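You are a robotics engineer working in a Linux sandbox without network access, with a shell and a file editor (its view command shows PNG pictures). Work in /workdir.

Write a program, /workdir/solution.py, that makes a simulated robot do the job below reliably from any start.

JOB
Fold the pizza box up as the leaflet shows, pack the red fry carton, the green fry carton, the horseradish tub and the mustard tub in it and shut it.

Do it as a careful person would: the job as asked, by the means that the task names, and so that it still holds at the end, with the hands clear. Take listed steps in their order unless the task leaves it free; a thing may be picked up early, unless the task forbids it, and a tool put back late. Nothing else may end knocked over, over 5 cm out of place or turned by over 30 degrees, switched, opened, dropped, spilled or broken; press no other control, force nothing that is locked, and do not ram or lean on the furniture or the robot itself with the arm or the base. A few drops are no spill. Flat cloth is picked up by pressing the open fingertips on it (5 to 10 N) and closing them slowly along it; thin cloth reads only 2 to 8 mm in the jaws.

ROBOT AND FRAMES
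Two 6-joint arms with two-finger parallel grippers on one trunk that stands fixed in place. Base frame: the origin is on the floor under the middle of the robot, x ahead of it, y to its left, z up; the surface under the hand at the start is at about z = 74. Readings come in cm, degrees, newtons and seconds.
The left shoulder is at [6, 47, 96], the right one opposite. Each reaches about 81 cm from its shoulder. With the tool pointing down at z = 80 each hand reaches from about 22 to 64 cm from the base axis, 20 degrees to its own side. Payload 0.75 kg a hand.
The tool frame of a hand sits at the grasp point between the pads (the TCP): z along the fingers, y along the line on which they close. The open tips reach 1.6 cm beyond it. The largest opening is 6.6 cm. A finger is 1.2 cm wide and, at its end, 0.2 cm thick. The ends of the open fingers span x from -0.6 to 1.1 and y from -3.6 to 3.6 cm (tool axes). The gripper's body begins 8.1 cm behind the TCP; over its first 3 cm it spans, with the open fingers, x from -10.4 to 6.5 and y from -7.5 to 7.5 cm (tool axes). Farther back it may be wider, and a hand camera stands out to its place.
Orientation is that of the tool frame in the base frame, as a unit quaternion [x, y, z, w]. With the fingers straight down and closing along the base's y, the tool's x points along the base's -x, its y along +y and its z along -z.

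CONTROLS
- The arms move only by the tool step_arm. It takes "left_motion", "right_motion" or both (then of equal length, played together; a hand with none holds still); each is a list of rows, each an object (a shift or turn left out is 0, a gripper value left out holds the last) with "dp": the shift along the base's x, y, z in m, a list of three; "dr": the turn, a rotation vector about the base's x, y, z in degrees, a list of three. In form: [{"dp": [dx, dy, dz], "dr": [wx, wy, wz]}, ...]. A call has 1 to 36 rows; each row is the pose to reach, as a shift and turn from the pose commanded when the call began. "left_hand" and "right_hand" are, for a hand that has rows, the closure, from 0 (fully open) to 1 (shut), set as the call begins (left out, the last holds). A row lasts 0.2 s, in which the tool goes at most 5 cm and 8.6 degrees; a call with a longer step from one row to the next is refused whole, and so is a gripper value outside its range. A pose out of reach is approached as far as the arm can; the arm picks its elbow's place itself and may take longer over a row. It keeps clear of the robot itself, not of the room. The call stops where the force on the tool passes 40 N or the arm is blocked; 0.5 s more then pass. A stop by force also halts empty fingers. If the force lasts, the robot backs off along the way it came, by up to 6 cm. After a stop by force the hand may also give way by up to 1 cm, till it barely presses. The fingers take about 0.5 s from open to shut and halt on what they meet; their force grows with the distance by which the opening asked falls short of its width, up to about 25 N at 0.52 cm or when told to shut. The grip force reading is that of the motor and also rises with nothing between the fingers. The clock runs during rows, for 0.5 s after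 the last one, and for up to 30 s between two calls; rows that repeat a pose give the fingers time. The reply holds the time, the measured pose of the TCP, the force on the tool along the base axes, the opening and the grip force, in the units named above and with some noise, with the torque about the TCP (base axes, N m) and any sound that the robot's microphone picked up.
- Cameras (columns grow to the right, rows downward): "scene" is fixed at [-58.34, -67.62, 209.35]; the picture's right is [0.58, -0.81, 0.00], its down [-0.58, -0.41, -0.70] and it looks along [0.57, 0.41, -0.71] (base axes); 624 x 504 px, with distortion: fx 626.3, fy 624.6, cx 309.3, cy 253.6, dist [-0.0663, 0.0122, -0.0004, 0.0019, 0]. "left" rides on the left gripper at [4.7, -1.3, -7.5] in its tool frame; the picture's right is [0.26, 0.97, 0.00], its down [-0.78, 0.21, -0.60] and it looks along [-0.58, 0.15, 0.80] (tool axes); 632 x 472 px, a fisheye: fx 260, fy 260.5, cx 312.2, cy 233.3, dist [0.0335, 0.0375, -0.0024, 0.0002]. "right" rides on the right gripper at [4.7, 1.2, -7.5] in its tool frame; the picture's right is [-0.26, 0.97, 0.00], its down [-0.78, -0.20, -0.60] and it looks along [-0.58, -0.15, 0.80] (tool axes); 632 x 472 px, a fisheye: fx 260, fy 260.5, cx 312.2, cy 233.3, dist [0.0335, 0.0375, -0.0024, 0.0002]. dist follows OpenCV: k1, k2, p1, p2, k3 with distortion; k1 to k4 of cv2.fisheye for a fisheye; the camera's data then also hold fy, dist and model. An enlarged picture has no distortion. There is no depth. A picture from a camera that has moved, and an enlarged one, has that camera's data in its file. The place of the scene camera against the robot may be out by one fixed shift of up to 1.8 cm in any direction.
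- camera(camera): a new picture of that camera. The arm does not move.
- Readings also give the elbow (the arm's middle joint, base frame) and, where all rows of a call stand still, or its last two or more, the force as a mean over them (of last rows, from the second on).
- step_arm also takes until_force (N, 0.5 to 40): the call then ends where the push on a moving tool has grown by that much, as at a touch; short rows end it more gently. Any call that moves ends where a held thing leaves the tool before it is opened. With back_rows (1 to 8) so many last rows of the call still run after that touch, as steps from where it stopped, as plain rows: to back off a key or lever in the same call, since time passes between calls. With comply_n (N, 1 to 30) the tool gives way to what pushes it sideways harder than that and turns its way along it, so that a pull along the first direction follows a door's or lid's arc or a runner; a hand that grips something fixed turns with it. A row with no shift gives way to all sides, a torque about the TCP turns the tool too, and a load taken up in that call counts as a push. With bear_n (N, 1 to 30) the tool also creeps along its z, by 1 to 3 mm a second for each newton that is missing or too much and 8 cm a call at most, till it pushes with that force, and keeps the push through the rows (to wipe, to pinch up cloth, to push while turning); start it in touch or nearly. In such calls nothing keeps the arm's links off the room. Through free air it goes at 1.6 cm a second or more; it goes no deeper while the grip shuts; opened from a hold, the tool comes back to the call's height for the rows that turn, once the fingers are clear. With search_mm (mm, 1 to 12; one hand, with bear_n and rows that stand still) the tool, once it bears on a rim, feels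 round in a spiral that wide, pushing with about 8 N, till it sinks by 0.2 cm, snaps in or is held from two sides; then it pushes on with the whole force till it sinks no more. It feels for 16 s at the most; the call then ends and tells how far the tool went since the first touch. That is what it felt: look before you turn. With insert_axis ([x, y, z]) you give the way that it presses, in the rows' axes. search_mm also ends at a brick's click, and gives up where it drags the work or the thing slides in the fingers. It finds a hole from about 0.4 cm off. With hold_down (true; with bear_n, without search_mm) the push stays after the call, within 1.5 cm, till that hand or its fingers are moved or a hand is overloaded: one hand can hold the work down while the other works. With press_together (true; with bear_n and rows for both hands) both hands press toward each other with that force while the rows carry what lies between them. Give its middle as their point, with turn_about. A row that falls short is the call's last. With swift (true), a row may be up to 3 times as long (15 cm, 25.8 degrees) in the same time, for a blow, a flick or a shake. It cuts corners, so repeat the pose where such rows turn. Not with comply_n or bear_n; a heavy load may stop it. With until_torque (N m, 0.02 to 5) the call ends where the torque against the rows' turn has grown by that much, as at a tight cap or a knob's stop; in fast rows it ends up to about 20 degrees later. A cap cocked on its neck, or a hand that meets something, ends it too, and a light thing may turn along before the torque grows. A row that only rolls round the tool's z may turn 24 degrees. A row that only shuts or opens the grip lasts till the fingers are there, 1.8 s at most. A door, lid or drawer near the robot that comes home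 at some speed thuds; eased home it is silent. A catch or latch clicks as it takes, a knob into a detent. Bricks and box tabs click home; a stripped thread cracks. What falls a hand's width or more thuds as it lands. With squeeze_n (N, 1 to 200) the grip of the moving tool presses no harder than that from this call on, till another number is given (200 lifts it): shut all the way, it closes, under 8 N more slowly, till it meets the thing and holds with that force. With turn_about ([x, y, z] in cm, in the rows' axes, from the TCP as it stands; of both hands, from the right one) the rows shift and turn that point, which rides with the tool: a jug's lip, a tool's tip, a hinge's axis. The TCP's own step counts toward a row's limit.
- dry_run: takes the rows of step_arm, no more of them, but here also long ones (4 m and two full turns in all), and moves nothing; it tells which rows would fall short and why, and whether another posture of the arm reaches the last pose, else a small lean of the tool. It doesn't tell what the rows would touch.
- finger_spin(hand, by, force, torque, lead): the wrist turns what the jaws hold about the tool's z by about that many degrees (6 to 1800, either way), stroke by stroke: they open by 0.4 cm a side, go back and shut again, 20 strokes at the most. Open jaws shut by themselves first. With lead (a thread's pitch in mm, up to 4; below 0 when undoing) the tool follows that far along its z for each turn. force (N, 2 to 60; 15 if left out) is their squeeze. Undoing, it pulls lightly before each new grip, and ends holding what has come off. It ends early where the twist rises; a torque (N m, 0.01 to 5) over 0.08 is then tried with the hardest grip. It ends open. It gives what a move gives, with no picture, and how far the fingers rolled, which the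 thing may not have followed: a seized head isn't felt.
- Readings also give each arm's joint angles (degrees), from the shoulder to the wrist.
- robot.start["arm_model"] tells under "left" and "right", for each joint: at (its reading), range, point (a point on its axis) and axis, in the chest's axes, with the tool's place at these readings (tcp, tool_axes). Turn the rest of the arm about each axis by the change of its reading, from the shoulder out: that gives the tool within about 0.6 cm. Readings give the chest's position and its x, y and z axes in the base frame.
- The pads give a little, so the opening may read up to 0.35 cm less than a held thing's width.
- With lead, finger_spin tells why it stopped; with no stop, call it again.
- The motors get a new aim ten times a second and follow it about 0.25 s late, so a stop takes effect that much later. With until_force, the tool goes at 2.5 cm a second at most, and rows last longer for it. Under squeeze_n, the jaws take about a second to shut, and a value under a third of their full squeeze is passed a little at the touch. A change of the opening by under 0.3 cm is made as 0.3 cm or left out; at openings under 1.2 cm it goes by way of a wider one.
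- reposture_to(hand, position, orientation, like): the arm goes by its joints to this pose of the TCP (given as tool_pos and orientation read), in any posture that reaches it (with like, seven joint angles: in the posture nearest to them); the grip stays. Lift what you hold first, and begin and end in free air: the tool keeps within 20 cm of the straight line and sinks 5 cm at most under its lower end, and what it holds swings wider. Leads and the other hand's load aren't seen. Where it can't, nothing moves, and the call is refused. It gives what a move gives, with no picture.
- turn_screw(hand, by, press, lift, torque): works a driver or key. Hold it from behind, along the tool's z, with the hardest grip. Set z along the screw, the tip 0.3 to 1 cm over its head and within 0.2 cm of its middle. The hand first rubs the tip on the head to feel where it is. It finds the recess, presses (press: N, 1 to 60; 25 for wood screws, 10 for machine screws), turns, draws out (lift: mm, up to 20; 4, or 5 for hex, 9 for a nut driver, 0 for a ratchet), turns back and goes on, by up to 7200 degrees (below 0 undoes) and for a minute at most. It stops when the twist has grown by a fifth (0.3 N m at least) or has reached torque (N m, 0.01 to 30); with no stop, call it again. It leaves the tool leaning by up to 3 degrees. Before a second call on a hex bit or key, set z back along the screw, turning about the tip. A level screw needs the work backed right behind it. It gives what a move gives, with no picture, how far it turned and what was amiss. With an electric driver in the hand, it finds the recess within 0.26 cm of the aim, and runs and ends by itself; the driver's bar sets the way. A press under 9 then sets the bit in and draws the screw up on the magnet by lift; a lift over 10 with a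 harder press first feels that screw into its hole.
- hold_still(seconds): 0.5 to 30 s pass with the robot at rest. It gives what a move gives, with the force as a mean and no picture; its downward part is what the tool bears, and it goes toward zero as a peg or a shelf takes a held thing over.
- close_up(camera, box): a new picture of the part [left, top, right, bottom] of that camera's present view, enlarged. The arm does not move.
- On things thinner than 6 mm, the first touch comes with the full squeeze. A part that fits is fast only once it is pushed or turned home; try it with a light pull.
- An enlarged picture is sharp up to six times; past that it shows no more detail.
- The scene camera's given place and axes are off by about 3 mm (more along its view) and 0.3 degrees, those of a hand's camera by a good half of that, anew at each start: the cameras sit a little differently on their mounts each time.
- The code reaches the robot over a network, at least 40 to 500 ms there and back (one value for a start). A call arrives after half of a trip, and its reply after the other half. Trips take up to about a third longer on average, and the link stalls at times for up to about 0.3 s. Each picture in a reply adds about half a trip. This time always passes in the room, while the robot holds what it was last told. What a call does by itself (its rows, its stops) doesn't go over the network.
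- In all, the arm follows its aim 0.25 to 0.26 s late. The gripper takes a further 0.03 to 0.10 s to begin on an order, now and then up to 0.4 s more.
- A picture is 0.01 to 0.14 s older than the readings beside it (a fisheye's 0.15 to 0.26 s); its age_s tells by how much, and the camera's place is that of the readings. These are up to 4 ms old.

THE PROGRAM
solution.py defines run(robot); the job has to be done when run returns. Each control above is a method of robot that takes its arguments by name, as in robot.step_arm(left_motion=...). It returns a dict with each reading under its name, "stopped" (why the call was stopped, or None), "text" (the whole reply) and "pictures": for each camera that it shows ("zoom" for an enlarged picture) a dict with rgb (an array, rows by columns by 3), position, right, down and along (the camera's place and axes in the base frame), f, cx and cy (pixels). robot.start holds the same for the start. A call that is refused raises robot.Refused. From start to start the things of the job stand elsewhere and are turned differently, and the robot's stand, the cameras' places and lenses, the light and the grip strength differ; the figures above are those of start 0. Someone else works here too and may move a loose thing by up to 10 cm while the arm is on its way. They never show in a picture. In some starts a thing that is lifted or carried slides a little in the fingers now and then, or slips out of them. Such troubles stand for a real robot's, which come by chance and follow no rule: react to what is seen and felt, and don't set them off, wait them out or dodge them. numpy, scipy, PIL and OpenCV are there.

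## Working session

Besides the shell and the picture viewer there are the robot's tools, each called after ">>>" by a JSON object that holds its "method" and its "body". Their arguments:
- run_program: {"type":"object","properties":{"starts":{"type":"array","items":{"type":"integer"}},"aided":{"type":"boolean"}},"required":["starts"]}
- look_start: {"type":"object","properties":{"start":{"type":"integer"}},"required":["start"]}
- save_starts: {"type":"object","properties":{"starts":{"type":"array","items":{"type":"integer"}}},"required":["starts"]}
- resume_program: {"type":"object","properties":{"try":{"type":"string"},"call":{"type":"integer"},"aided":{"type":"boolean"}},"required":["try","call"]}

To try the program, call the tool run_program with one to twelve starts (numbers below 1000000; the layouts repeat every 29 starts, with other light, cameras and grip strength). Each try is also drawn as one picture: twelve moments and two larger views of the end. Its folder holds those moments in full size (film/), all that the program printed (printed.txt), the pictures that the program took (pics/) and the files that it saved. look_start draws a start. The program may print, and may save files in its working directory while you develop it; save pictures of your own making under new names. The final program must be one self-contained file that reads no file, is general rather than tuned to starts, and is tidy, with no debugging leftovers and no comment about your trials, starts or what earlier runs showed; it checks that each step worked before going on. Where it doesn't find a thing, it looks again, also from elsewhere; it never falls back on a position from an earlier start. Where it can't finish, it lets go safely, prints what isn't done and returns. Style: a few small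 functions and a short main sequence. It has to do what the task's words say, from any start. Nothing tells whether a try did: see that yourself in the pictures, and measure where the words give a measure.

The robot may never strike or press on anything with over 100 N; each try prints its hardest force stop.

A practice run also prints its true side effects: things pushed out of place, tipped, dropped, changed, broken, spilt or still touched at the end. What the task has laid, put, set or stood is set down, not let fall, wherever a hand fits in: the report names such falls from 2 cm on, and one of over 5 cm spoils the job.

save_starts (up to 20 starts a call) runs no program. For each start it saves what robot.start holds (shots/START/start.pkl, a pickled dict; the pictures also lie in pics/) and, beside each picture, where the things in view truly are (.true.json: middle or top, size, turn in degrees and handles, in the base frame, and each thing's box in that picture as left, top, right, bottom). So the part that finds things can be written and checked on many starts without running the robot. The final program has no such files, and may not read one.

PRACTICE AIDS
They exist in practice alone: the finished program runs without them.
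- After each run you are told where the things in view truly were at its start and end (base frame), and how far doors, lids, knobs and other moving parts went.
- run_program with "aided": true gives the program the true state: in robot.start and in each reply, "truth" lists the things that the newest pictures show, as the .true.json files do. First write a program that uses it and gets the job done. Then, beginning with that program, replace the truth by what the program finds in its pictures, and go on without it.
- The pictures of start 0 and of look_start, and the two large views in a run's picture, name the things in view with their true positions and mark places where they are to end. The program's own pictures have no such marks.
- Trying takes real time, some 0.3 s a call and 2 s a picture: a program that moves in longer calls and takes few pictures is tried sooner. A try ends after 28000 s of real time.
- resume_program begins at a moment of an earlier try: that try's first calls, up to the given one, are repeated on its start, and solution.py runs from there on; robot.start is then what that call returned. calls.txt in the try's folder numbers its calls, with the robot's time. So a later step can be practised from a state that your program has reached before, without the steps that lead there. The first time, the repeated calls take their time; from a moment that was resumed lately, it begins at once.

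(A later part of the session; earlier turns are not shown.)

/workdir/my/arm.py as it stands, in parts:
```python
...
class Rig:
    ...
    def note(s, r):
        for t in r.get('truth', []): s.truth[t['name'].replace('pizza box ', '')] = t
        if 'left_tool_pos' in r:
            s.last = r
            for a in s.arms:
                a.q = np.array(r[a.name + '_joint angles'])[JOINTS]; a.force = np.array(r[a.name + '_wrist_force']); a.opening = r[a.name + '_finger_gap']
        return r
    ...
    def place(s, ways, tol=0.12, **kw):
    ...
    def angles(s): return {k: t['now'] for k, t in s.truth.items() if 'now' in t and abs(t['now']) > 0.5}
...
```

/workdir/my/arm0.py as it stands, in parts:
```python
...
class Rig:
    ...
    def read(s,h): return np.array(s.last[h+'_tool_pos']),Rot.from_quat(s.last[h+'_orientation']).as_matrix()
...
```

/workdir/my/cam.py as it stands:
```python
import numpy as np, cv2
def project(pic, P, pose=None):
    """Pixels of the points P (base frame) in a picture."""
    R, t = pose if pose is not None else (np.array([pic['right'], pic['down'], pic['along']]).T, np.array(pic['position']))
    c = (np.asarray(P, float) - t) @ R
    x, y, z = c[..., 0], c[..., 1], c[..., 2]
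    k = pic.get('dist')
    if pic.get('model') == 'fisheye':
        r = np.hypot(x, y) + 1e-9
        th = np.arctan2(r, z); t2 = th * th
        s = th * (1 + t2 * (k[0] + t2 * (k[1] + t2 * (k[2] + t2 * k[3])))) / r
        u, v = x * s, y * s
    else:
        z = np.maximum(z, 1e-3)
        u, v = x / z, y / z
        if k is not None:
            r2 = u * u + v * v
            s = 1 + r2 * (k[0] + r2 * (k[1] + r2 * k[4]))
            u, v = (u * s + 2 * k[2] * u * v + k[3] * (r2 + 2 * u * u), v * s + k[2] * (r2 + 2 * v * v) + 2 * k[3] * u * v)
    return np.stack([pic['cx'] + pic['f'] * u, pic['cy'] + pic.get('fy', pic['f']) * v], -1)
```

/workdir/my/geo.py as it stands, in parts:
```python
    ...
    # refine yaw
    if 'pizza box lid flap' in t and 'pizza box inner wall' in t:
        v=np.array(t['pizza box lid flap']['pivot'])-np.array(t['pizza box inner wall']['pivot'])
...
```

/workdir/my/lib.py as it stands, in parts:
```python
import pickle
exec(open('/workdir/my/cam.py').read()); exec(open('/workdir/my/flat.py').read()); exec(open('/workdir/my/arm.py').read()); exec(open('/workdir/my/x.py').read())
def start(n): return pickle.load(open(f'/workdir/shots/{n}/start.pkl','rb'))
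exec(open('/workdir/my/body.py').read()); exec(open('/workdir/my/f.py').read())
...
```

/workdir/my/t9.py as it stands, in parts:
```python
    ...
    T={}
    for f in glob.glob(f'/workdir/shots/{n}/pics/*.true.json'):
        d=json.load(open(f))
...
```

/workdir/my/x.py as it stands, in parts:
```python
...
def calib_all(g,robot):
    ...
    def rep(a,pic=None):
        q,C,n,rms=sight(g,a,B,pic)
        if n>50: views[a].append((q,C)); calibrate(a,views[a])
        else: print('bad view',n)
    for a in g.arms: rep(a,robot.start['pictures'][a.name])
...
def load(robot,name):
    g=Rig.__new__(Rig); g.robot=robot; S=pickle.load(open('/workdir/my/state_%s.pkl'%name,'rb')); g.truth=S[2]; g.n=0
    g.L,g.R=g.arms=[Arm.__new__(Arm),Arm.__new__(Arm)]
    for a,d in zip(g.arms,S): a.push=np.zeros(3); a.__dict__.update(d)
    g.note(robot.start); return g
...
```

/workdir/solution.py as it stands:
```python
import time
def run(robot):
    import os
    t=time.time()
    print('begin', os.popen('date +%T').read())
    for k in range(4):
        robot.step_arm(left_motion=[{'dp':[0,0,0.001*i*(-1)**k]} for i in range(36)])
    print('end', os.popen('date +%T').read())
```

```bash
mkdir -p /workdir/s && cd /workdir/s && cat > a_geo.py <<'E'
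"""Folds a pizza box, packs two fry cartons and two sauce tubs in it and shuts it (cm, degrees, newtons)."""
from itertools import product

import cv2
import numpy as np
from scipy.ndimage import map_coordinates
from scipy.optimize import least_squares
from scipy.spatial.distance import cdist
from scipy.spatial.transform import Rotation

TABLE = 74.0
X, Y, Z = np.eye(3)


class Failed(Exception):
    """A step could not be done."""


# ---------------------------------------------------------------- poses

def turn(vector):
    return cv2.Rodrigues(np.radians(np.asarray(vector, float)))[0]


def unit(vector):
    return np.asarray(vector, float) / np.linalg.norm(vector)


def pose(place=(0, 0, 0), axes=np.eye(3)):
    T = np.eye(4)
    T[:3, :3], T[:3, 3] = axes, place
    return T


def inv(T):
    return pose(-T[:3, :3].T @ T[:3, 3], T[:3, :3].T)


def carry(T, points):
    return np.asarray(points, float) @ T[:3, :3].T + T[:3, 3]


def gap(A, B):
    """The shift and the turn that lead from pose A to pose B."""
    return np.r_[B[:3, 3] - A[:3, 3], Rotation.from_matrix(B[:3, :3] @ A[:3, :3].T).as_rotvec(degrees=True)]


def nudge(T, step):
    return pose(T[:3, 3] + step[:3], turn(step[3:]) @ T[:3, :3])


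def shifted(T, shift):
    return pose(T[:3, 3] + shift, T[:3, :3])


def arc(radius, angle, along=0.0):
    """A point in a crease's frame: x is the panel lying flat, z its inner side, y runs along the crease."""
    return np.array([radius * np.cos(np.radians(angle)), along, radius * np.sin(np.radians(angle))])


def hand(tip, pointing, closing, offset=0.0):
    """The tool pose that has the fingertip at tool y = offset on the given point."""
    z = unit(pointing)
    y = unit(closing - z * np.dot(closing, z))
    axes = np.array([np.cross(y, z), y, z]).T
    return pose(tip - axes @ (0.27, offset, 1.6), axes)


E
cat > b_arm.py <<'E'
# ---------------------------------------------------------------- arms

JOINTS = [0, 1, 3, 4, 5, 6]
UPPER, FORE, TOOL = np.array([5.95, 0, 30]), 30.0, 20.0
FRICTION = np.array([0.3, 0.5, 0.45, 0.17, 0.18, 0.33])
STIFFNESS = np.array([100.0, 400, 400, 30, 65, 18])
SAG = np.array([0, 0.9, 0.45, 0, 0, 0])
OPEN = 6.6
FINGER = np.array([(.3, .3, 1, .6), (.3, .55, -.1, .8), (-.2, .85, -1.4, .9), (.9, .85, -1.4, .9), (-.7, 1.3, -3.2, 1.1),
                   (1.3, 1.3, -3.2, 1.1), (-1.2, 1.7, -5.5, 1.4), (1.6, 1.7, -5.5, 1.4)])
PALM = np.array([(x, y, -9, 1.9) for x in (-2.2, 1.4) for y in (-6, -3, 0, 3, 6)] + [
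    (5, 0, -7.6, 1.7), (-5.5, 0, -11.5, 1.8), (-9, 0, -11.8, 3), (0, 0, -12, 3), (0, 0, -16, 3.5), (0, 0, -20, 3.6)])
FINGERS = 2 * len(FINGER)


class Arm:
    """Kinematics of one arm, with what has been learnt of its reading errors and its sag."""

    def __init__(self, name, start):
        model, camera = start['arm_model'][name], start['pictures'][name]
        self.name, self.sign = name, (-1 if name == 'left' else 1)
        self.shoulder = np.add(model['point'][1], start['chest position'])
        self.limits = np.array(model['range'])[JOINTS]
        self.q = np.array(model['at'])[JOINTS]
        self.goal = self.q.copy()
        self.error = np.zeros(15)
        self.bias, self.slack, self.push = -SAG, np.zeros(6), np.zeros(3)
        self.width, self.force = OPEN, np.zeros(3)
        self.sent = pose(self.chain(self.q + self.bias)[0][:3, 3], np.diag([-1.0, 1, -1]))
        self.mount = inv(self.chain(self.q)[0]) @ camera_pose(camera)

    def chain(self, q):
        """The tool's pose, the joints' axes and a point on each."""
        upper = turn(Z * self.sign * q[0]) @ turn(Y * q[1])
        fore = upper @ turn(Y * q[2]) @ turn(Z * self.sign * q[3])
        tool = fore @ turn(Y * q[4]) @ turn(Z * self.sign * q[5])
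        elbow = self.shoulder + upper @ UPPER
        wrist = elbow + FORE * fore[:, 2]
        axes = [Z * self.sign, upper[:, 1], upper[:, 1], fore[:, 2] * self.sign, fore[:, 1], tool[:, 2] * self.sign]
        return pose(wrist + TOOL * tool[:, 2], tool), np.array(axes), np.array([self.shoulder] * 2 + [elbow] + [wrist] * 3)

    def tool(self, q=None, error=None):
        error = self.error if error is None else error
        return shifted(self.chain((self.q if q is None else q) + error[:6])[0], error[6:9])

    def eye(self, q=None, error=None):
        error = self.error if error is None else error
        return self.tool(q, error) @ self.mount @ pose(error[9:12], turn(error[12:]))

    def solve(self, T, near=None):
        """The joint readings for a tool pose, or None where it is out of reach."""
        wrist = T[:3, 3] - TOOL * T[:3, 2] - self.error[6:9] - self.shoulder
        upper, crook = np.linalg.norm(UPPER), np.arctan2(UPPER[0], UPPER[2])
        cosine = (wrist @ wrist - upper ** 2 - FORE ** 2) / (2 * upper * FORE)
        if abs(cosine) > 0.975:
            return None
        bend, swing = np.arccos(cosine), np.arctan2(wrist[1], wrist[0])
        rise = np.arctan2(np.hypot(*wrist[:2]), wrist[2]) - np.arctan2(FORE * np.sin(bend), upper + FORE * cosine) - crook
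        M = (turn(Z * np.degrees(swing)) @ turn(Y * np.degrees(rise + bend + crook))).T @ T[:3, :3]
        found = [np.degrees([self.sign * swing, rise, bend + crook, self.sign * np.arctan2(s * M[1, 2], s * M[0, 2]),
                             s * np.arccos(np.clip(M[2, 2], -1, 1)), self.sign * np.arctan2(s * M[2, 1], -s * M[2, 0])])
                 - self.error[:6] for s in (1, -1)]
        q = found[0] if near is None else min(found, key=lambda q: abs(q[3] - near[3]))
        return q if np.all((q > self.limits[:, 0] + 4) & (q < self.limits[:, 1] - 4)) else None

    def spheres(self, q=None, width=None):
        """Fingers, hand and forearm as spheres (x, y, z, radius), the fingers first."""
        T, _, points = self.chain((self.goal if q is None else q) + self.error[:6])
        finger = FINGER + [0, (self.width if width is None else width) / 2, 0, 0]
        parts = np.r_[finger, finger * [1, -1, 1, 1], PALM]
        fore = points[3] + np.linspace(0.15, 1, 7)[:, None] * (points[2] - points[3])
        return np.c_[np.r_[carry(T, parts[:, :3]), fore] + self.error[6:9], np.r_[parts[:, 3], [3.6] * 7]]

    def plan(self, way, speed=3.0, spin=6.0):
        """Steps (joint readings, push) through tool poses, each of which may come paired with a push."""
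        T0, push0, q, steps = self.tool(self.goal), self.push, self.goal, []
        for stop in way:
            T, push = stop if isinstance(stop, tuple) else (stop, np.zeros(3))
            d = gap(T0, T)
            n = int(np.ceil(max(np.linalg.norm(d[:3]) / speed, np.linalg.norm(d[3:]) / spin, np.linalg.norm(push - push0) / 3, 0.1)))
            for share in np.arange(1, n + 1) / n:
                last, q = q, self.solve(nudge(T0, d * share), q)
                if q is None or np.abs(q - last).max() > 60:
                    raise Failed(f'the {self.name} arm cannot reach {T[:3, 3].round()}')
                steps.append((q, push0 + (push - push0) * share))
            T0, push0 = T, push
        return steps

    def rows(self, steps):
        """Rows for step_arm that lead the joints by their sag, their friction and the strain of the push."""
        rows, first = [], self.sent
        for q, self.push in steps:
            self.slack = np.clip(self.slack + (q - self.goal) / 0.1, -1, 1)
            self.goal = q
            T, axes, points = self.chain(q)
            strain = np.cross(axes, carry(T, 1.6 * Z) - points) @ self.push / STIFFNESS
            self.sent = self.chain(q + self.bias + FRICTION * self.slack + strain)[0]
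            d = gap(first, self.sent)
            rows.append({'dp': (d[:3] / 100).tolist(), 'dr': d[3:].tolist()})
        return rows

    def learn(self):
        self.bias = self.bias + np.clip(self.goal - self.q, -1, 1)
        self.goal = self.q.copy()


class Rig:
    """The robot's calls, keeping both arms' state up to date."""

    def __init__(self, robot):
        self.robot = robot
        self.arms = [Arm(name, robot.start) for name in ('left', 'right')]
        self.note(robot.start)

    def other(self, arm):
        return self.arms[arm is self.arms[0]]

    def note(self, reply):
        for arm in self.arms:
            arm.q = np.array(reply[arm.name + '_joint angles'])[JOINTS]
            arm.force = np.array(reply[arm.name + '_wrist_force'])
            arm.width = reply[arm.name + '_finger_gap']
        return reply

    def look(self, camera):
        return self.robot.camera(camera=camera)['pictures'][camera]

    def play(self, paths, grips={}, rest=0, **options):
        """Runs planned steps of one or both arms; tells whether they ran to their end."""
        count = max(map(len, paths.values())) + rest
        for first in range(0, count, 36):
            for arm, steps in paths.items():
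                options[arm.name + '_motion'] = arm.rows((steps + steps[-1:] * count)[first:min(count, first + 36)])
                if arm in grips:
                    options[arm.name + '_hand'] = float(np.clip(1 - grips[arm] / OPEN, 0, 1))
            reply = self.note(self.robot.step_arm(**options))
            if reply['stopped']:
                for arm in paths:
                    arm.goal, arm.sent, arm.push = arm.q.copy(), arm.chain(arm.q)[0], np.zeros(3)
                return False
        return True

    def move(self, arm, way, speed=3.0, spin=6.0, grip=None, **options):
        return self.play({arm: arm.plan(way, speed, spin)}, {} if grip is None else {arm: grip}, **options)

    def settle(self, arm, T, within=0.12):
        """Brings the tool onto T in free air by its readings."""
        for _ in range(2):
            arm.learn()
            if np.linalg.norm(arm.tool()[:3, 3] - T[:3, 3]) < within:
                return
            self.move(arm, [T], rest=1)
        arm.learn()


E
cat > c_box.py <<'E'
# ---------------------------------------------------------------- the box
# Its frame: the middle of the floor, y towards the lid, the front at -y; a side s is +1 or -1 along x.

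def both(half):
    return half + [(-x, y) for x, y in half[::-1]]


CARD, WALL = 0.28, 5.32
PANELS = {  # name: (parent, a point of the crease, the way from the crease into the panel, outline lying flat)
    'floor': (None, None, None, both([(9.15, -9.65), (9.15, 9.65)])),
    'front': ('floor', (0, -9.65), -Y, both([(9.25, -9.65), (9.25, -14.96)])),
    'top': ('front', (0, -14.96), -Y, both([(9.1, -14.96), (8.92, -15.64)])),
    'inner': ('top', (0, -15.64), -Y, both([(8.9, -15.64), (8.6, -20.85)])),
    'back': ('floor', (0, 9.65), Y, both([(9.15, 9.65), (9.15, 14.96)])),
    'lid': ('back', (0, 14.96), Y, both([(8.8, 14.96), (8.8, 33.26)])),
    'flap': ('lid', (0, 33.26), Y, both([(8.24, 33.26), (7.06, 37.77)]))}
for _s in (1, -1):
    PANELS['side', _s] = ('floor', (9.15 * _s, 0), X * _s, [(x * _s, y) for x, y in [(9.15, -9.4), (14.47, -9.4), (14.47, 9.4), (9.15, 9.4)]])
    PANELS['wing', _s] = ('lid', (8.7 * _s, 24), X * _s, [(x * _s, y) for x, y in [
        (8.7, 15.35), (10.05, 16.1), (11.25, 17.15), (12.27, 18.65), (13.22, 20.55), (13.22, 30.88), (8.7, 32.66)]])
    for _name, _e in (('front ear', -1), ('back ear', 1)):
        PANELS[_name, _s] = (('side', _s), (9.15 * _s, 9.32 * _e), Y * _e, [(x * _s, y * _e) for x, y in [
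            (9.5, 9.32), (14.28, 9.32), (14.28, 13.3), (13.3, 15.35), (9.5, 15.35)]])


def filled(outline, step=1.0):
    """Points that cover a flat outline."""
    outline = np.array(outline, np.float32)
    grid = product(*[np.linspace(lo, hi, int((hi - lo) / step) + 2) for lo, hi in zip(outline.min(0), outline.max(0))])
    return np.array([(x, y, CARD / 2) for x, y in grid if cv2.pointPolygonTest(outline, (float(x), float(y)), True) > -0.3])


SHEETS = {name: filled(panel[3]) for name, panel in PANELS.items()}


class Box:
    """Where the box stands and how far each crease is folded."""

    def __init__(self, place, angles=()):
        self.place = np.array(place, float)
        self.angles = {**dict.fromkeys(PANELS, 0.0), **dict(angles)}

    def bent(self, angles):
        return Box(self.place, {**self.angles, **angles})

    def frame(self, name='floor'):
        """Carries a panel from its place on the flat blank to where it is now."""
        if name == 'floor':
            return pose((*self.place[:2], TABLE), turn(Z * self.place[2]))
        return self.crease(name) @ pose(axes=turn(-Y * self.angles[name])) @ inv(flat_crease(name))

    def crease(self, name, along=0.0):
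        return self.frame(PANELS[name][0]) @ flat_crease(name) @ pose(Y * along)

    def points(self, skip=()):
        return np.concatenate([carry(self.frame(name), sheet) for name, sheet in SHEETS.items() if name not in skip])


def flat_crease(name):
    _, point, out, _ = PANELS[name]
    return pose((*point, CARD / 2), np.array([out, np.cross(Z, out), Z]).T)


E
cat > d_cam.py <<'E'
# ---------------------------------------------------------------- pictures

def camera_pose(picture):
    return pose(picture['position'], Rotation.from_matrix(np.array([picture['right'], picture['down'], picture['along']]).T).as_matrix())


def project(picture, eye, points):
    """The pixels of points, seen from the camera pose eye."""
    x, y, z = np.moveaxis(carry(inv(eye), points), -1, 0)
    k = picture.get('dist')
    if picture.get('model') == 'fisheye':
        r = np.hypot(x, y) + 1e-9
        angle = np.arctan2(r, z)
        scale = angle * np.polyval([*k[::-1], 1], angle ** 2) / r
        u, v = x * scale, y * scale
    else:
        u, v = x / np.maximum(z, 1e-3), y / np.maximum(z, 1e-3)
        if k is not None:
            r2 = u * u + v * v
            scale = np.polyval([k[4], k[1], k[0], 1], r2)
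            u, v = u * scale + 2 * k[2] * u * v + k[3] * (r2 + 2 * u * u), v * scale + k[2] * (r2 + 2 * v * v) + 2 * k[3] * u * v
    return np.stack([picture['cx'] + picture['f'] * u, picture['cy'] + picture.get('fy', picture['f']) * v], -1)


E
cat > t.py <<'E'
import pickle,time
for f in ('a_geo','b_arm','c_box','d_cam'): exec(open(f'/workdir/s/{f}.py').read())
np.set_printoptions(precision=2,suppress=True,linewidth=200)
s=pickle.load(open('/workdir/shots/5/start.pkl','rb'))
for n in ('left','right'):
    a=Arm(n,s); print(a.tool()[:3,3],s[n+'_tool_pos'],a.solve(a.tool()),a.q, a.mount[:3,3])
t=time.time()
for k in range(100): a.solve(a.tool()); a.spheres()
print((time.time()-t)/100)
b=Box((41,10,-168),{('side',1):90,('front ear',1):90}); print(b.points().shape, carry(inv(b.frame())@b.frame(('front ear',1)),[9.5,-15.35,0.14]))
print(s['pictures']['left'].keys(), s['pictures']['left']['dist'], s['pictures']['scene']['dist'])
E
python3 t.py
```

```text
[ 40.13  23.32 101.95] [40.12, 23.31, 101.97] [34.73 12.04 82.09  0.08 87.2  34.45] [34.73 12.04 82.09  0.08 87.2  34.45] [ 4.68 -1.33 -7.55]
[ 27.42  -8.85 105.36] [27.44, -8.86, 105.37] [60.63 16.6  69.02  0.13 95.67 60.24] [60.63 16.6  69.02  0.13 95.67 60.24] [ 4.72  1.32 -7.58]
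0.001393895149230957
(2007, 3) [ 3.12 -9.32  0.49]
dict_keys(['position', 'right', 'down', 'along', 'f', 'cx', 'cy', 'fy', 'dist', 'model', 'age_s', 'rgb']) [ 0.03  0.04 -0.    0.  ] [-0.07  0.01 -0.    0.    0.  ]
```

```bash
cd /workdir/s && cat > e_move.py <<'E'
# ---------------------------------------------------------------- choosing postures and getting there

PLATFORM = np.array([(17.5, y, z) for y in range(-56, 57, 3) for z in (79, 83)] + [(8, 0, z) for z in range(84, 140, 3)], float)


def room(rig, arm, q, things, width=None, first=0, alone=False):
    """The least distance of the arm's spheres, from the given one on, to table, things and the other arm."""
    own = arm.spheres(q, width)
    part = own[first:]
    least = min((part[:, 2] - part[:, 3]).min() - TABLE, (cdist(part[:, :3], np.r_[things, PLATFORM]) - part[:, 3:]).min())
    if alone:
        return least
    other = rig.other(arm).spheres()
    return min(least, (cdist(own[:, :3], other[:, :3]) - own[:, 3:] - other[:, 3]).min() - 1)


def trial(arm, poses):
    """The joint readings along a row of poses, or None where the arm cannot follow it."""
    readings = [None]
    for T in poses:
        q = arm.solve(T, readings[-1])
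        if q is None or abs(q[4]) < 10 or (len(readings) > 1 and np.abs(q - readings[-1]).max() > 110):
            return None
        readings.append(q)
    return np.array(readings[1:])


def choose(rig, arms, options, poses, things, cost=lambda *option: 0, alone=False):
    """The arm and option whose poses are in reach, with room around the hand, and at the least cost."""
    found = []
    for arm, option in product(arms, options):
        readings = trial(arm, poses(*option))
        if readings is not None:
            stretch = max(0, 50 - readings[:, 2].min()) / 10
            found.append((cost(*option) + stretch + np.abs(readings[0] - arm.goal).max() / 200, arm, option, readings))
    best = None
    for price, arm, option, readings in sorted(found, key=lambda entry: entry[0]):
        if best is None or price < best[0]:
            least = min(room(rig, arm, q, things, OPEN, FINGERS, alone) for q in readings)
            price += 3 * max(0, 2 - least)
            if least > 0 and (best is None or price < best[0]):
                best = price, arm, option
    if best is None:
        raise Failed('no posture reaches the work')
    return best[1:]


def joint_path(arm, stops):
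    path = []
    for a, b in zip(stops, stops[1:]):
        marks = [arm.tool(a + (b - a) * share) for share in np.linspace(0, 1, 7)]
        steps = np.array([gap(A, B) for A, B in zip(marks, marks[1:])])
        n = int(np.ceil(6 * max(np.linalg.norm(steps[:, :3], axis=1).max() / 3.5, np.linalg.norm(steps[:, 3:], axis=1).max() / 7.2, 0.01)))
        path += [a + (b - a) * k / n for k in range(1, n + 1)]
    return path


def travel(rig, arm, T, things, grip=None, exact=True):
    """Goes through free air to T, lifting or drawing in on the way as far as is needed."""
    here, there = arm.tool(arm.goal), arm.solve(T)
    if there is None:
        raise Failed(f'the {arm.name} arm cannot reach {T[:3, 3].round()}')
    width = max(arm.width, grip or 0)
    wanted = min(2.5, room(rig, arm, arm.goal, things, width), room(rig, arm, there, things, width)) - 0.3
    best = None
    for up, over, inward in sorted(product((0, 4, 9, 16), (0, 4, 9, 16), (0, 10, 20)), key=sum):
        stops = [arm.solve(shifted(A, Z * lift + inward * unit((arm.shoulder - A[:3, 3]) * (1, 1, 0))), near)
                 for A, lift, near in ((here, up, arm.goal), (T, over, there))]
        if all(q is not None for q in stops):
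            path = joint_path(arm, [arm.goal, *stops, there])
            least = min(room(rig, arm, q, things, width) for q in path)
            if best is None or least > best[0]:
                best = least, path
            if least > wanted:
                break
    if best is None or best[0] < min(0, wanted):
        raise Failed(f'the {arm.name} arm has no free way')
    if not rig.play({arm: [(q, np.zeros(3)) for q in best[1]]}, {} if grip is None else {arm: grip}):
        raise Failed(f'the {arm.name} arm was stopped on its way')
    if exact:
        rig.settle(arm, T)


E
cat > dev.py <<'E'
import pickle, os, time
np.set_printoptions(precision=2,suppress=True,linewidth=200)
NAMES={'front':'front wall','top':'wall top','inner':'inner wall','back':'back wall','lid':'lid','flap':'lid flap'}
for _s,_w in ((1,'right'),(-1,'left')):
    NAMES['side',_s]=_w+' side'; NAMES['wing',_s]=_w+' lid wing'; NAMES['front ear',_s]=_w+' front ear'; NAMES['back ear',_s]=_w+' back ear'
SHORT={k:(k if isinstance(k,str) else {'side':'S','wing':'W','front ear':'FE','back ear':'BE'}[k[0]]+'+-'[k[1]<0]) for k in NAMES}
class Spy:
    def __init__(s,robot,truth=None):
        s.r=robot; s.start=robot.start; s.Refused=robot.Refused; s.truth=truth or {}; s.n=0; s.see(robot.start)
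    def see(s,r):
        for t in r.get('truth',[]): s.truth[t['name'].replace('pizza box ','')]=t
        if 'clock' in r: s.clock=r['clock']; s.last=r
        if r.get('stopped'): print('STOP',r['stopped'][:110])
        for k in ('sound','sounds'):
            if r.get(k): print('SOUND',r[k])
        return r
    def __getattr__(s,k):
        def f(**kw):
            s.n+=1; return s.see(getattr(s.r,k)(**kw))
        return f
def truebox(rig):
    t=rig.robot.truth; b=t['pizza box']
    return Box((*b['centre'][:2],b['yaw']),{k:t[v]['now'] for k,v in NAMES.items() if v in t})
def tell(rig,tag,*more):
    b=rig.robot.truth['pizza box']; a=truebox(rig).angles
    print(f"[{rig.robot.n} {rig.robot.clock:.0f}s]",tag,*more,'|',*b['centre'],b['yaw'],b['tilt'] or '',*[f"{SHORT[k]}={v:.0f}" for k,v in a.items() if abs(v)>1.5])
def tip(arm,H,off=0): return carry(inv(H),carry(arm.tool(),(0.27,off,1.6)))
def key(robot):
    return '%.0f_%.0f'%tuple(10*np.array(robot.start['pictures']['scene']['position'][:2]))
def save(rig,name,extra=None):
    pickle.dump([[dict(a.__dict__) for a in rig.arms],rig.robot.truth,extra],open(f'/workdir/s/st/{name}_{rig.key}.pkl','wb')); print('saved',name,rig.key,'at call',rig.robot.n)
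def load(robot,name,k):
    S=pickle.load(open(f'/workdir/s/st/{name}_{k}.pkl','rb')); rig=Rig.__new__(Rig); rig.robot=Spy(robot,S[1]); rig.key=k
    rig.arms=[Arm.__new__(Arm),Arm.__new__(Arm)]
    for a,d in zip(rig.arms,S[0]): a.__dict__.update(d)
    rig.extra=S[2]
    if 'left_tool_pos' in robot.start: rig.note(robot.start)
    return rig
def begin(robot):
    rig=Rig(Spy(robot)); rig.key='%.0f_%.0f'%tuple(rig.robot.truth['pizza box']['centre'][:2]); return rig
def snap(rig,c=(0,0,3),r=17):
    if not hasattr(rig,'scene'): rig.scene=rig.look('scene')
    P=carry(truebox(rig).frame(),c); uv=project(rig.scene,camera_pose(rig.scene),P); s=rig.scene['f']*r/np.linalg.norm(P-rig.scene['position'])
    return rig.robot.close_up(camera='scene',box=[int(max(0,uv[0]-s*1.24)),int(max(0,uv[1]-s)),int(min(623,uv[0]+s*1.24)),int(min(503,uv[1]+s))])['pictures']['zoom']
def clutter(rig):
    P=[np.zeros((0,3))]
    for k,t in rig.robot.truth.items():
        if 'carton' in k or 'tub' in k:
            w,l,h=t['size']; P.append(carry(pose(t['centre'],turn(Z*t['yaw'])),[(x,y,h/2) for x in np.linspace(-w/2,w/2,4) for y in np.linspace(-l/2,l/2,7)]))
    return np.concatenate(P)
_old={}
exec(open('/workdir/my/cam.py').read()+open('/workdir/my/flat.py').read(),_old)
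PRIOR = np.array([1, 1, 1, 3, 3, 4, .7, .7, .5, .15, .15, .15, .17, .17, .17])
def dev_calib(rig):
    B=truebox(rig).frame(); views={a:[] for a in rig.arms}
    def rep(a,pic=None):
        pic=rig.look(a.name) if pic is None else pic
        C=inv(B)@a.eye(); R,t,n,rms=_old['fit'](pic,C[:3,:3],C[:3,3],reach=(30,20,12,7,4,3))
        if n<50: print('bad view',n); return
        views[a].append((a.q.copy(),B@pose(t,R))); m=inv(a.mount)
        res=lambda e: np.concatenate([gap(a.eye(q,e)@m,C@m)/[.06,.06,.06,.15,.15,.15] for q,C in views[a]]+[e/PRIOR])
        a.error=least_squares(res,a.error,loss='soft_l1',f_scale=2).x
    for a in rig.arms: rep(a,rig.robot.start['pictures'][a.name])
    x=min(B[0,3]-6,38); DOWN=np.diag([-1.,1,-1]); L,R=rig.arms; y=carry(B,(0,8,0))[1]
    for (pl,rl),(pr,rr) in zip([((x,y+19,86),(0,0,-60)),((x+2,y+19,84),(-30,0,0)),((x+6,y+17,85),(0,0,-130))],[((x,y-15,86),(0,0,70)),((x,y-11,84),(30,0,0)),((x+3,y-15,85),(0,0,130))]):
        rig.play({L:L.plan([pose(pl,turn(rl)@DOWN)]),R:R.plan([pose(pr,turn(rr)@DOWN)])},rest=1)
        for a in rig.arms: rep(a)
    for a in rig.arms: a.learn(); print(a.name,a.error)
def observe(rig,*a,**k): return truebox(rig)
E
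mkdir -p st; cat > f_fold.py <<'E'
# ---------------------------------------------------------------- folding

FLIPS = (1, -1)


def astride(H, tip, elevation, offset, flip, tilt=0):
    """A hand across the crease H that comes from the given elevation; offset > 0 means its outer finger's tip."""
    return H @ hand(tip, -arc(1, elevation, np.tan(np.radians(tilt))), flip * arc(1, elevation - 90), flip * offset)


def endwise(H, radius, angle, end, flip):
    """A hand that points along the crease H from the given end, with the panel at this angle between its fingers."""
    return H @ hand(arc(radius, angle), -end * Y, flip * arc(1, angle + 90))


def around(rig, box):
    return np.r_[box.points(), clutter(rig)]


def hold(rig, arm, box, spots, away, press=15):
    """Presses the floor down with the shut fingers, the hand as far towards away (box axes) as can be."""
    B = box.frame()
    things = around(rig, box.bent({('side', s): 90 for s in FLIPS}))

    def at(spot, bearing, lean, flip, height=0.4):
        back = turn(Z * bearing) @ X
        return B @ hand(np.array([*spot, height]), -Z - np.tan(np.radians(lean)) * back, flip * np.cross(Z, back))

    def cost(spot, bearing, lean, flip):
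        T = inv(B) @ at(spot, bearing, lean, flip)
        return lean / 15 - (carry(T, PALM[:, :3]) @ away - PALM[:, 3]).min() / 2

    options = product(spots, range(0, 360, 15), (15, 25, 35, 45, 55), FLIPS)
    _, option = choose(rig, [arm], list(options), lambda *o: [at(*o), at(*o, 7)], things, cost, alone=True)
    print('hold', option)
    travel(rig, arm, at(*option, 2.5), around(rig, box), grip=0)
    rig.move(arm, [at(*option, 0.9), (at(*option), -Z * press)], speed=1)


def lift_off(rig, arm, height=8):
    T = arm.tool()
    rig.move(arm, [shifted(T, 0.3 * Z), shifted(T, height * Z)])


def pry(rig, arm, H, length, flip, tilt):
    """Breaks a flat crease: one fingertip presses beside it, the other grips the panel's edge, and the hand rocks."""
    down = -15 * Z

    def at(elevation, width=OPEN, height=CARD / 2):
        return astride(H, np.array([length + 0.45 - OPEN, 0, height]), elevation, -width / 2, flip, tilt)

    def rock(start, end, width):
        return [(at(elevation, width), down) for elevation in np.linspace(start, end, 2 + int(abs(end - start) / 4))[1:]]

    rig.move(arm, [at(87, height=0.5), (at(87), down)], speed=1)
    for top in (104, 130):
        rig.move(arm, [(at(87, 6.2), down)], grip=4.6, squeeze_n=7.5, rest=6)
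        rig.move(arm, rock(87, top, arm.width), speed=2, spin=5, rest=8)
        tell(rig, 'pry', top, arm.width)
        if top < 130:
            rig.move(arm, [(at(top), down)] * 2 + rock(top, 87, OPEN), speed=2, spin=5, grip=OPEN)
    rig.move(arm, [at(top), at(top), at(top, height=1), at(110, height=4), at(90, height=4.5)], speed=2, grip=OPEN)


def raise_side(rig, arm, s):
    name = 'side', s
    box = observe(rig)

    def poses(along, flip, tilt):
        H = box.crease(name, along * s)
        return [astride(H, -X, e, -OPEN / 2, flip, tilt) for e in (87, 110, 130)] + [
            astride(H, arc(5, a), 90, OPEN / 2, flip, tilt) for a in (90, 155)]

    _, (along, flip, tilt) = choose(rig, [arm], list(product((-7, -5, -3), FLIPS, range(-20, 21, 5))), poses, around(rig, box),
                                    lambda along, flip, tilt: abs(tilt) / 5 + abs(along + 3) / 4)
    print('side', s, along, flip, tilt)
    H = box.crease(name, along * s)
    travel(rig, arm, astride(H, np.array([WALL + 0.45, 0, 2]), 87, OPEN / 2, flip, tilt), around(rig, box), grip=OPEN)
    pry(rig, arm, H, WALL, flip, tilt)
    box = observe(rig)
    tell(rig, 'pried')
    H, start = box.crease(name, along * s), box.angles[name]

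    def at(tip):
        return astride(H, tip, 90, OPEN / 2, flip, tilt)

    def pushing(angle):
        tip = arc(WALL, angle) - (0.06, 0, 0.9) if angle < 90 else arc(4.5, angle) + arc(CARD / 2, angle - 90)
        across = 1 + 0.03 * angle
        inward = 1 + across * np.tan(np.radians(60 - angle)) if angle < 60 else 0
        return at(tip), H[:3, :3] @ (arc(across, angle + 90) - arc(inward, angle))

    beside = at(arc(WALL, start) + (0.6, 0, -0.9))
    rig.move(arm, [shifted(beside, 3 * Z), beside])
    rig.settle(arm, beside)
    for a, b in ((start, 60), (60, 110), (110, 153)):
        rig.move(arm, [pushing(angle) for angle in np.linspace(a, b, 7)], speed=1)
        tell(rig, 'sweep', b, tip(arm, H, flip * 3.3))
    rig.note(rig.robot.hold_still(seconds=2.5))
    tell(rig, 'top', tip(arm, H, flip * 3.3))
    rig.move(arm, [at(arc(4.6, angle)) for angle in np.linspace(140, 70, 5)] + [at(np.array([1.8, 0, 7]))], speed=1.5)
    tell(rig, 'side up')


def fold_ear(rig, arm, name):
    box = observe(rig)
    upright = box.bent({PANELS[name][0]: 90})
    end = np.sign(upright.crease(name)[2, 1])
    H = upright.crease(name, 3.2 * end)
    _, (flip,) = choose(rig, [arm], [(1,), (-1,)], lambda flip: [endwise(H, 3.4, a, end, flip) for a in (0, 50, 100, 150)], around(rig, box))
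    now = box.crease(name, 3.2 * end)
    over = endwise(H, 3.4, 0, end, flip)
    over = shifted(over, now[:3, 3] - H[:3, 3])
    travel(rig, arm, shifted(over, 3 * Z), around(rig, box), grip=3)
    rig.move(arm, [over])
    rig.move(arm, [endwise(H, 3.4, 0, end, flip)], grip=0, squeeze_n=10, rest=5)
    tell(rig, 'ear pinched', arm.width)
    rig.move(arm, [endwise(H, 3.4, a, end, flip) for a in np.linspace(0, 155, 23)[1:]], spin=7.5, rest=12)
    tell(rig, 'ear top', arm.width)
    rig.move(arm, [endwise(H, 3.4, a, end, flip) for a in np.linspace(155, 90, 10)[1:]], spin=7.5)
    T = endwise(H, 3.4, 90, end, flip)
    rig.move(arm, [T, T, T, shifted(T, 4 * Z)], grip=2.5)
    tell(rig, 'ear in')


E
cat > x1.py <<'E'
def run(robot):
    rig=begin(robot); L,R=rig.arms
    dev_calib(rig); save(rig,'c')
    hold(rig,R,observe(rig),[(0,4),(3,4),(0,6),(3,6)],Y); tell(rig,'held')
    for s in (1,-1): raise_side(rig,L,s)
    save(rig,'s')
    for s in (1,-1): fold_ear(rig,L,('front ear',s))
    save(rig,'e')
    snap(rig)
E
cat > mk.sh <<'E'
#!/bin/bash
cd /workdir/s; cat a_geo.py b_arm.py c_box.py d_cam.py e_move.py f_fold.py dev.py "$@" > ../solution.py; python3 -m pyflakes ../solution.py 2>/dev/null | head; python3 -m py_compile ../solution.py
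E
chmod +x mk.sh; ./mk.sh x1.py
cat > fake.py <<'E'
"""Offline stand-in: perfect arm, box that does what is expected."""
import pickle,json,glob,sys
exec(open('/workdir/solution.py').read())
class Fake:
    class Refused(Exception): pass
    def __init__(s,n):
        s.start=pickle.load(open(f'/workdir/shots/{n}/start.pkl','rb')); T={}
        for f in glob.glob(f'/workdir/shots/{n}/pics/*.true.json'):
            for t in json.load(open(f))['things']: T[t['name']]=t
        s.start['truth']=list(T.values()); s.clock=0; s.rig=None
    def reply(s):
        r={'stopped':None,'clock':s.clock}
        for a in s.rig.arms:
            q=np.zeros(7); q[JOINTS]=a.goal; r[a.name+'_joint angles']=q; r[a.name+'_wrist_force']=[0,0,0]; r[a.name+'_finger_gap']=a.width
        return r
    def step_arm(s,**k):
        for a in s.rig.arms:
            if a.name+'_hand' in k: a.width=OPEN*(1-k[a.name+'_hand'])
            rows=k.get(a.name+'_motion'); P,R=np.zeros(3),np.eye(3)
            for r in rows or []:
                d=np.linalg.norm(np.array(r['dp'])-P)*100; w=np.degrees(np.linalg.norm(Rotation.from_matrix(turn(r['dr'])@R.T).as_rotvec()))
                if d>5 or w>8.6: print('ROW TOO LONG',d,w)
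                P,R=np.array(r['dp']),turn(r['dr'])
            if rows: n=len(rows)
        s.clock+=0.2*n+0.8; return s.reply()
    def hold_still(s,seconds): s.clock+=seconds; return s.reply()
_begin=begin
def begin(robot):
    rig=_begin(robot); robot.rig=rig; return rig
def dev_calib(rig): pass
def snap(*a,**k): pass
def save(*a,**k): pass
def tell(*a): pass
for n in sys.argv[1:]:
    t=time.time(); f=Fake(n)
    try: run(f); print(n,'ok',round(f.clock),'cpu',round(time.time()-t,1))
    except Failed as e: print(n,'FAILED',e)
E
python3 fake.py 5 7 10 14 24 27 3 12 9 0 4
```

```text
hold ((0, 6), 90, 35, 1)
side 1 -5 1 0
side -1 -7 1 10
5 ok 124 cpu 1.8
hold ((0, 6), 90, 35, 1)
side 1 -5 1 0
side -1 -7 1 10
7 ok 124 cpu 1.9
hold ((0, 6), 90, 35, 1)
side 1 -5 1 0
side -1 -7 1 10
10 ok 124 cpu 2.4
hold ((0, 6), 90, 35, 1)
side 1 -5 1 0
side -1 -5 -1 20
14 FAILED the left arm cannot reach [53. 10. 76.]
hold ((0, 6), 90, 35, 1)
side 1 -5 1 0
side -1 -7 1 5
24 ok 124 cpu 2.3
hold ((0, 6), 90, 35, 1)
side 1 -5 1 0
side -1 -7 -1 20
27 ok 116 cpu 2.1
hold ((0, 6), 90, 35, 1)
side 1 -5 1 0
side -1 -5 -1 0
3 FAILED the left arm cannot reach [48. 19. 77.]
hold ((0, 6), 90, 35, 1)
side 1 -5 1 0
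12 FAILED the left arm cannot reach [20. 19. 76.]
hold ((0, 6), 90, 35, 1)
side 1 -5 1 0
side -1 -7 1 10
9 ok 124 cpu 1.7
hold ((3, 6), 105, 35, 1)
side 1 -5 1 0
0 FAILED no posture reaches the work
hold ((0, 6), 90, 35, 1)
side 1 -5 1 0
side -1 -5 -1 15
4 FAILED the left arm cannot reach [53. 17. 77.]
```

```bash
cd /workdir/s && cat > lib.py <<'E'
import pickle,time,json,glob
for f in ('a_geo','b_arm','c_box','d_cam','e_move'): exec(open(f'/workdir/s/{f}.py').read())
np.set_printoptions(precision=2,suppress=True,linewidth=200)
def start(n): return pickle.load(open(f'/workdir/shots/{n}/start.pkl','rb'))
def things(n):
    T={}
    for f in glob.glob(f'/workdir/shots/{n}/pics/*.true.json'):
        for t in json.load(open(f))['things']: T[t['name']]=t
    return T
E
cat > t.py <<'E'
exec(open('/workdir/s/lib.py').read())
ims=[]
xs=np.arange(90,0,-0.42); ys=np.arange(65,-55,-0.42)
G=np.stack(np.broadcast_arrays(xs[:,None],ys[None],74.),-1)
for n in range(29):
    p=start(n)['pictures']['scene']; uv=project(p,camera_pose(p),G).astype(np.float32)
    im=cv2.remap(p['rgb'],uv[...,0],uv[...,1],cv2.INTER_LINEAR)
    for x in (20,30): im[np.argmin(abs(xs-x)),::6]=(0,255,0)
    cv2.putText(im,str(n),(3,14),0,0.5,(255,0,0),2); ims.append(im)
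ims.append(ims[0]*0)
M=np.vstack([np.hstack(ims[k:k+6]) for k in range(0,30,6)]); cv2.imwrite('a.png',M[...,::-1]); print(M.shape)
E
python3 t.py
```

```text
(1075, 1716, 3)
```

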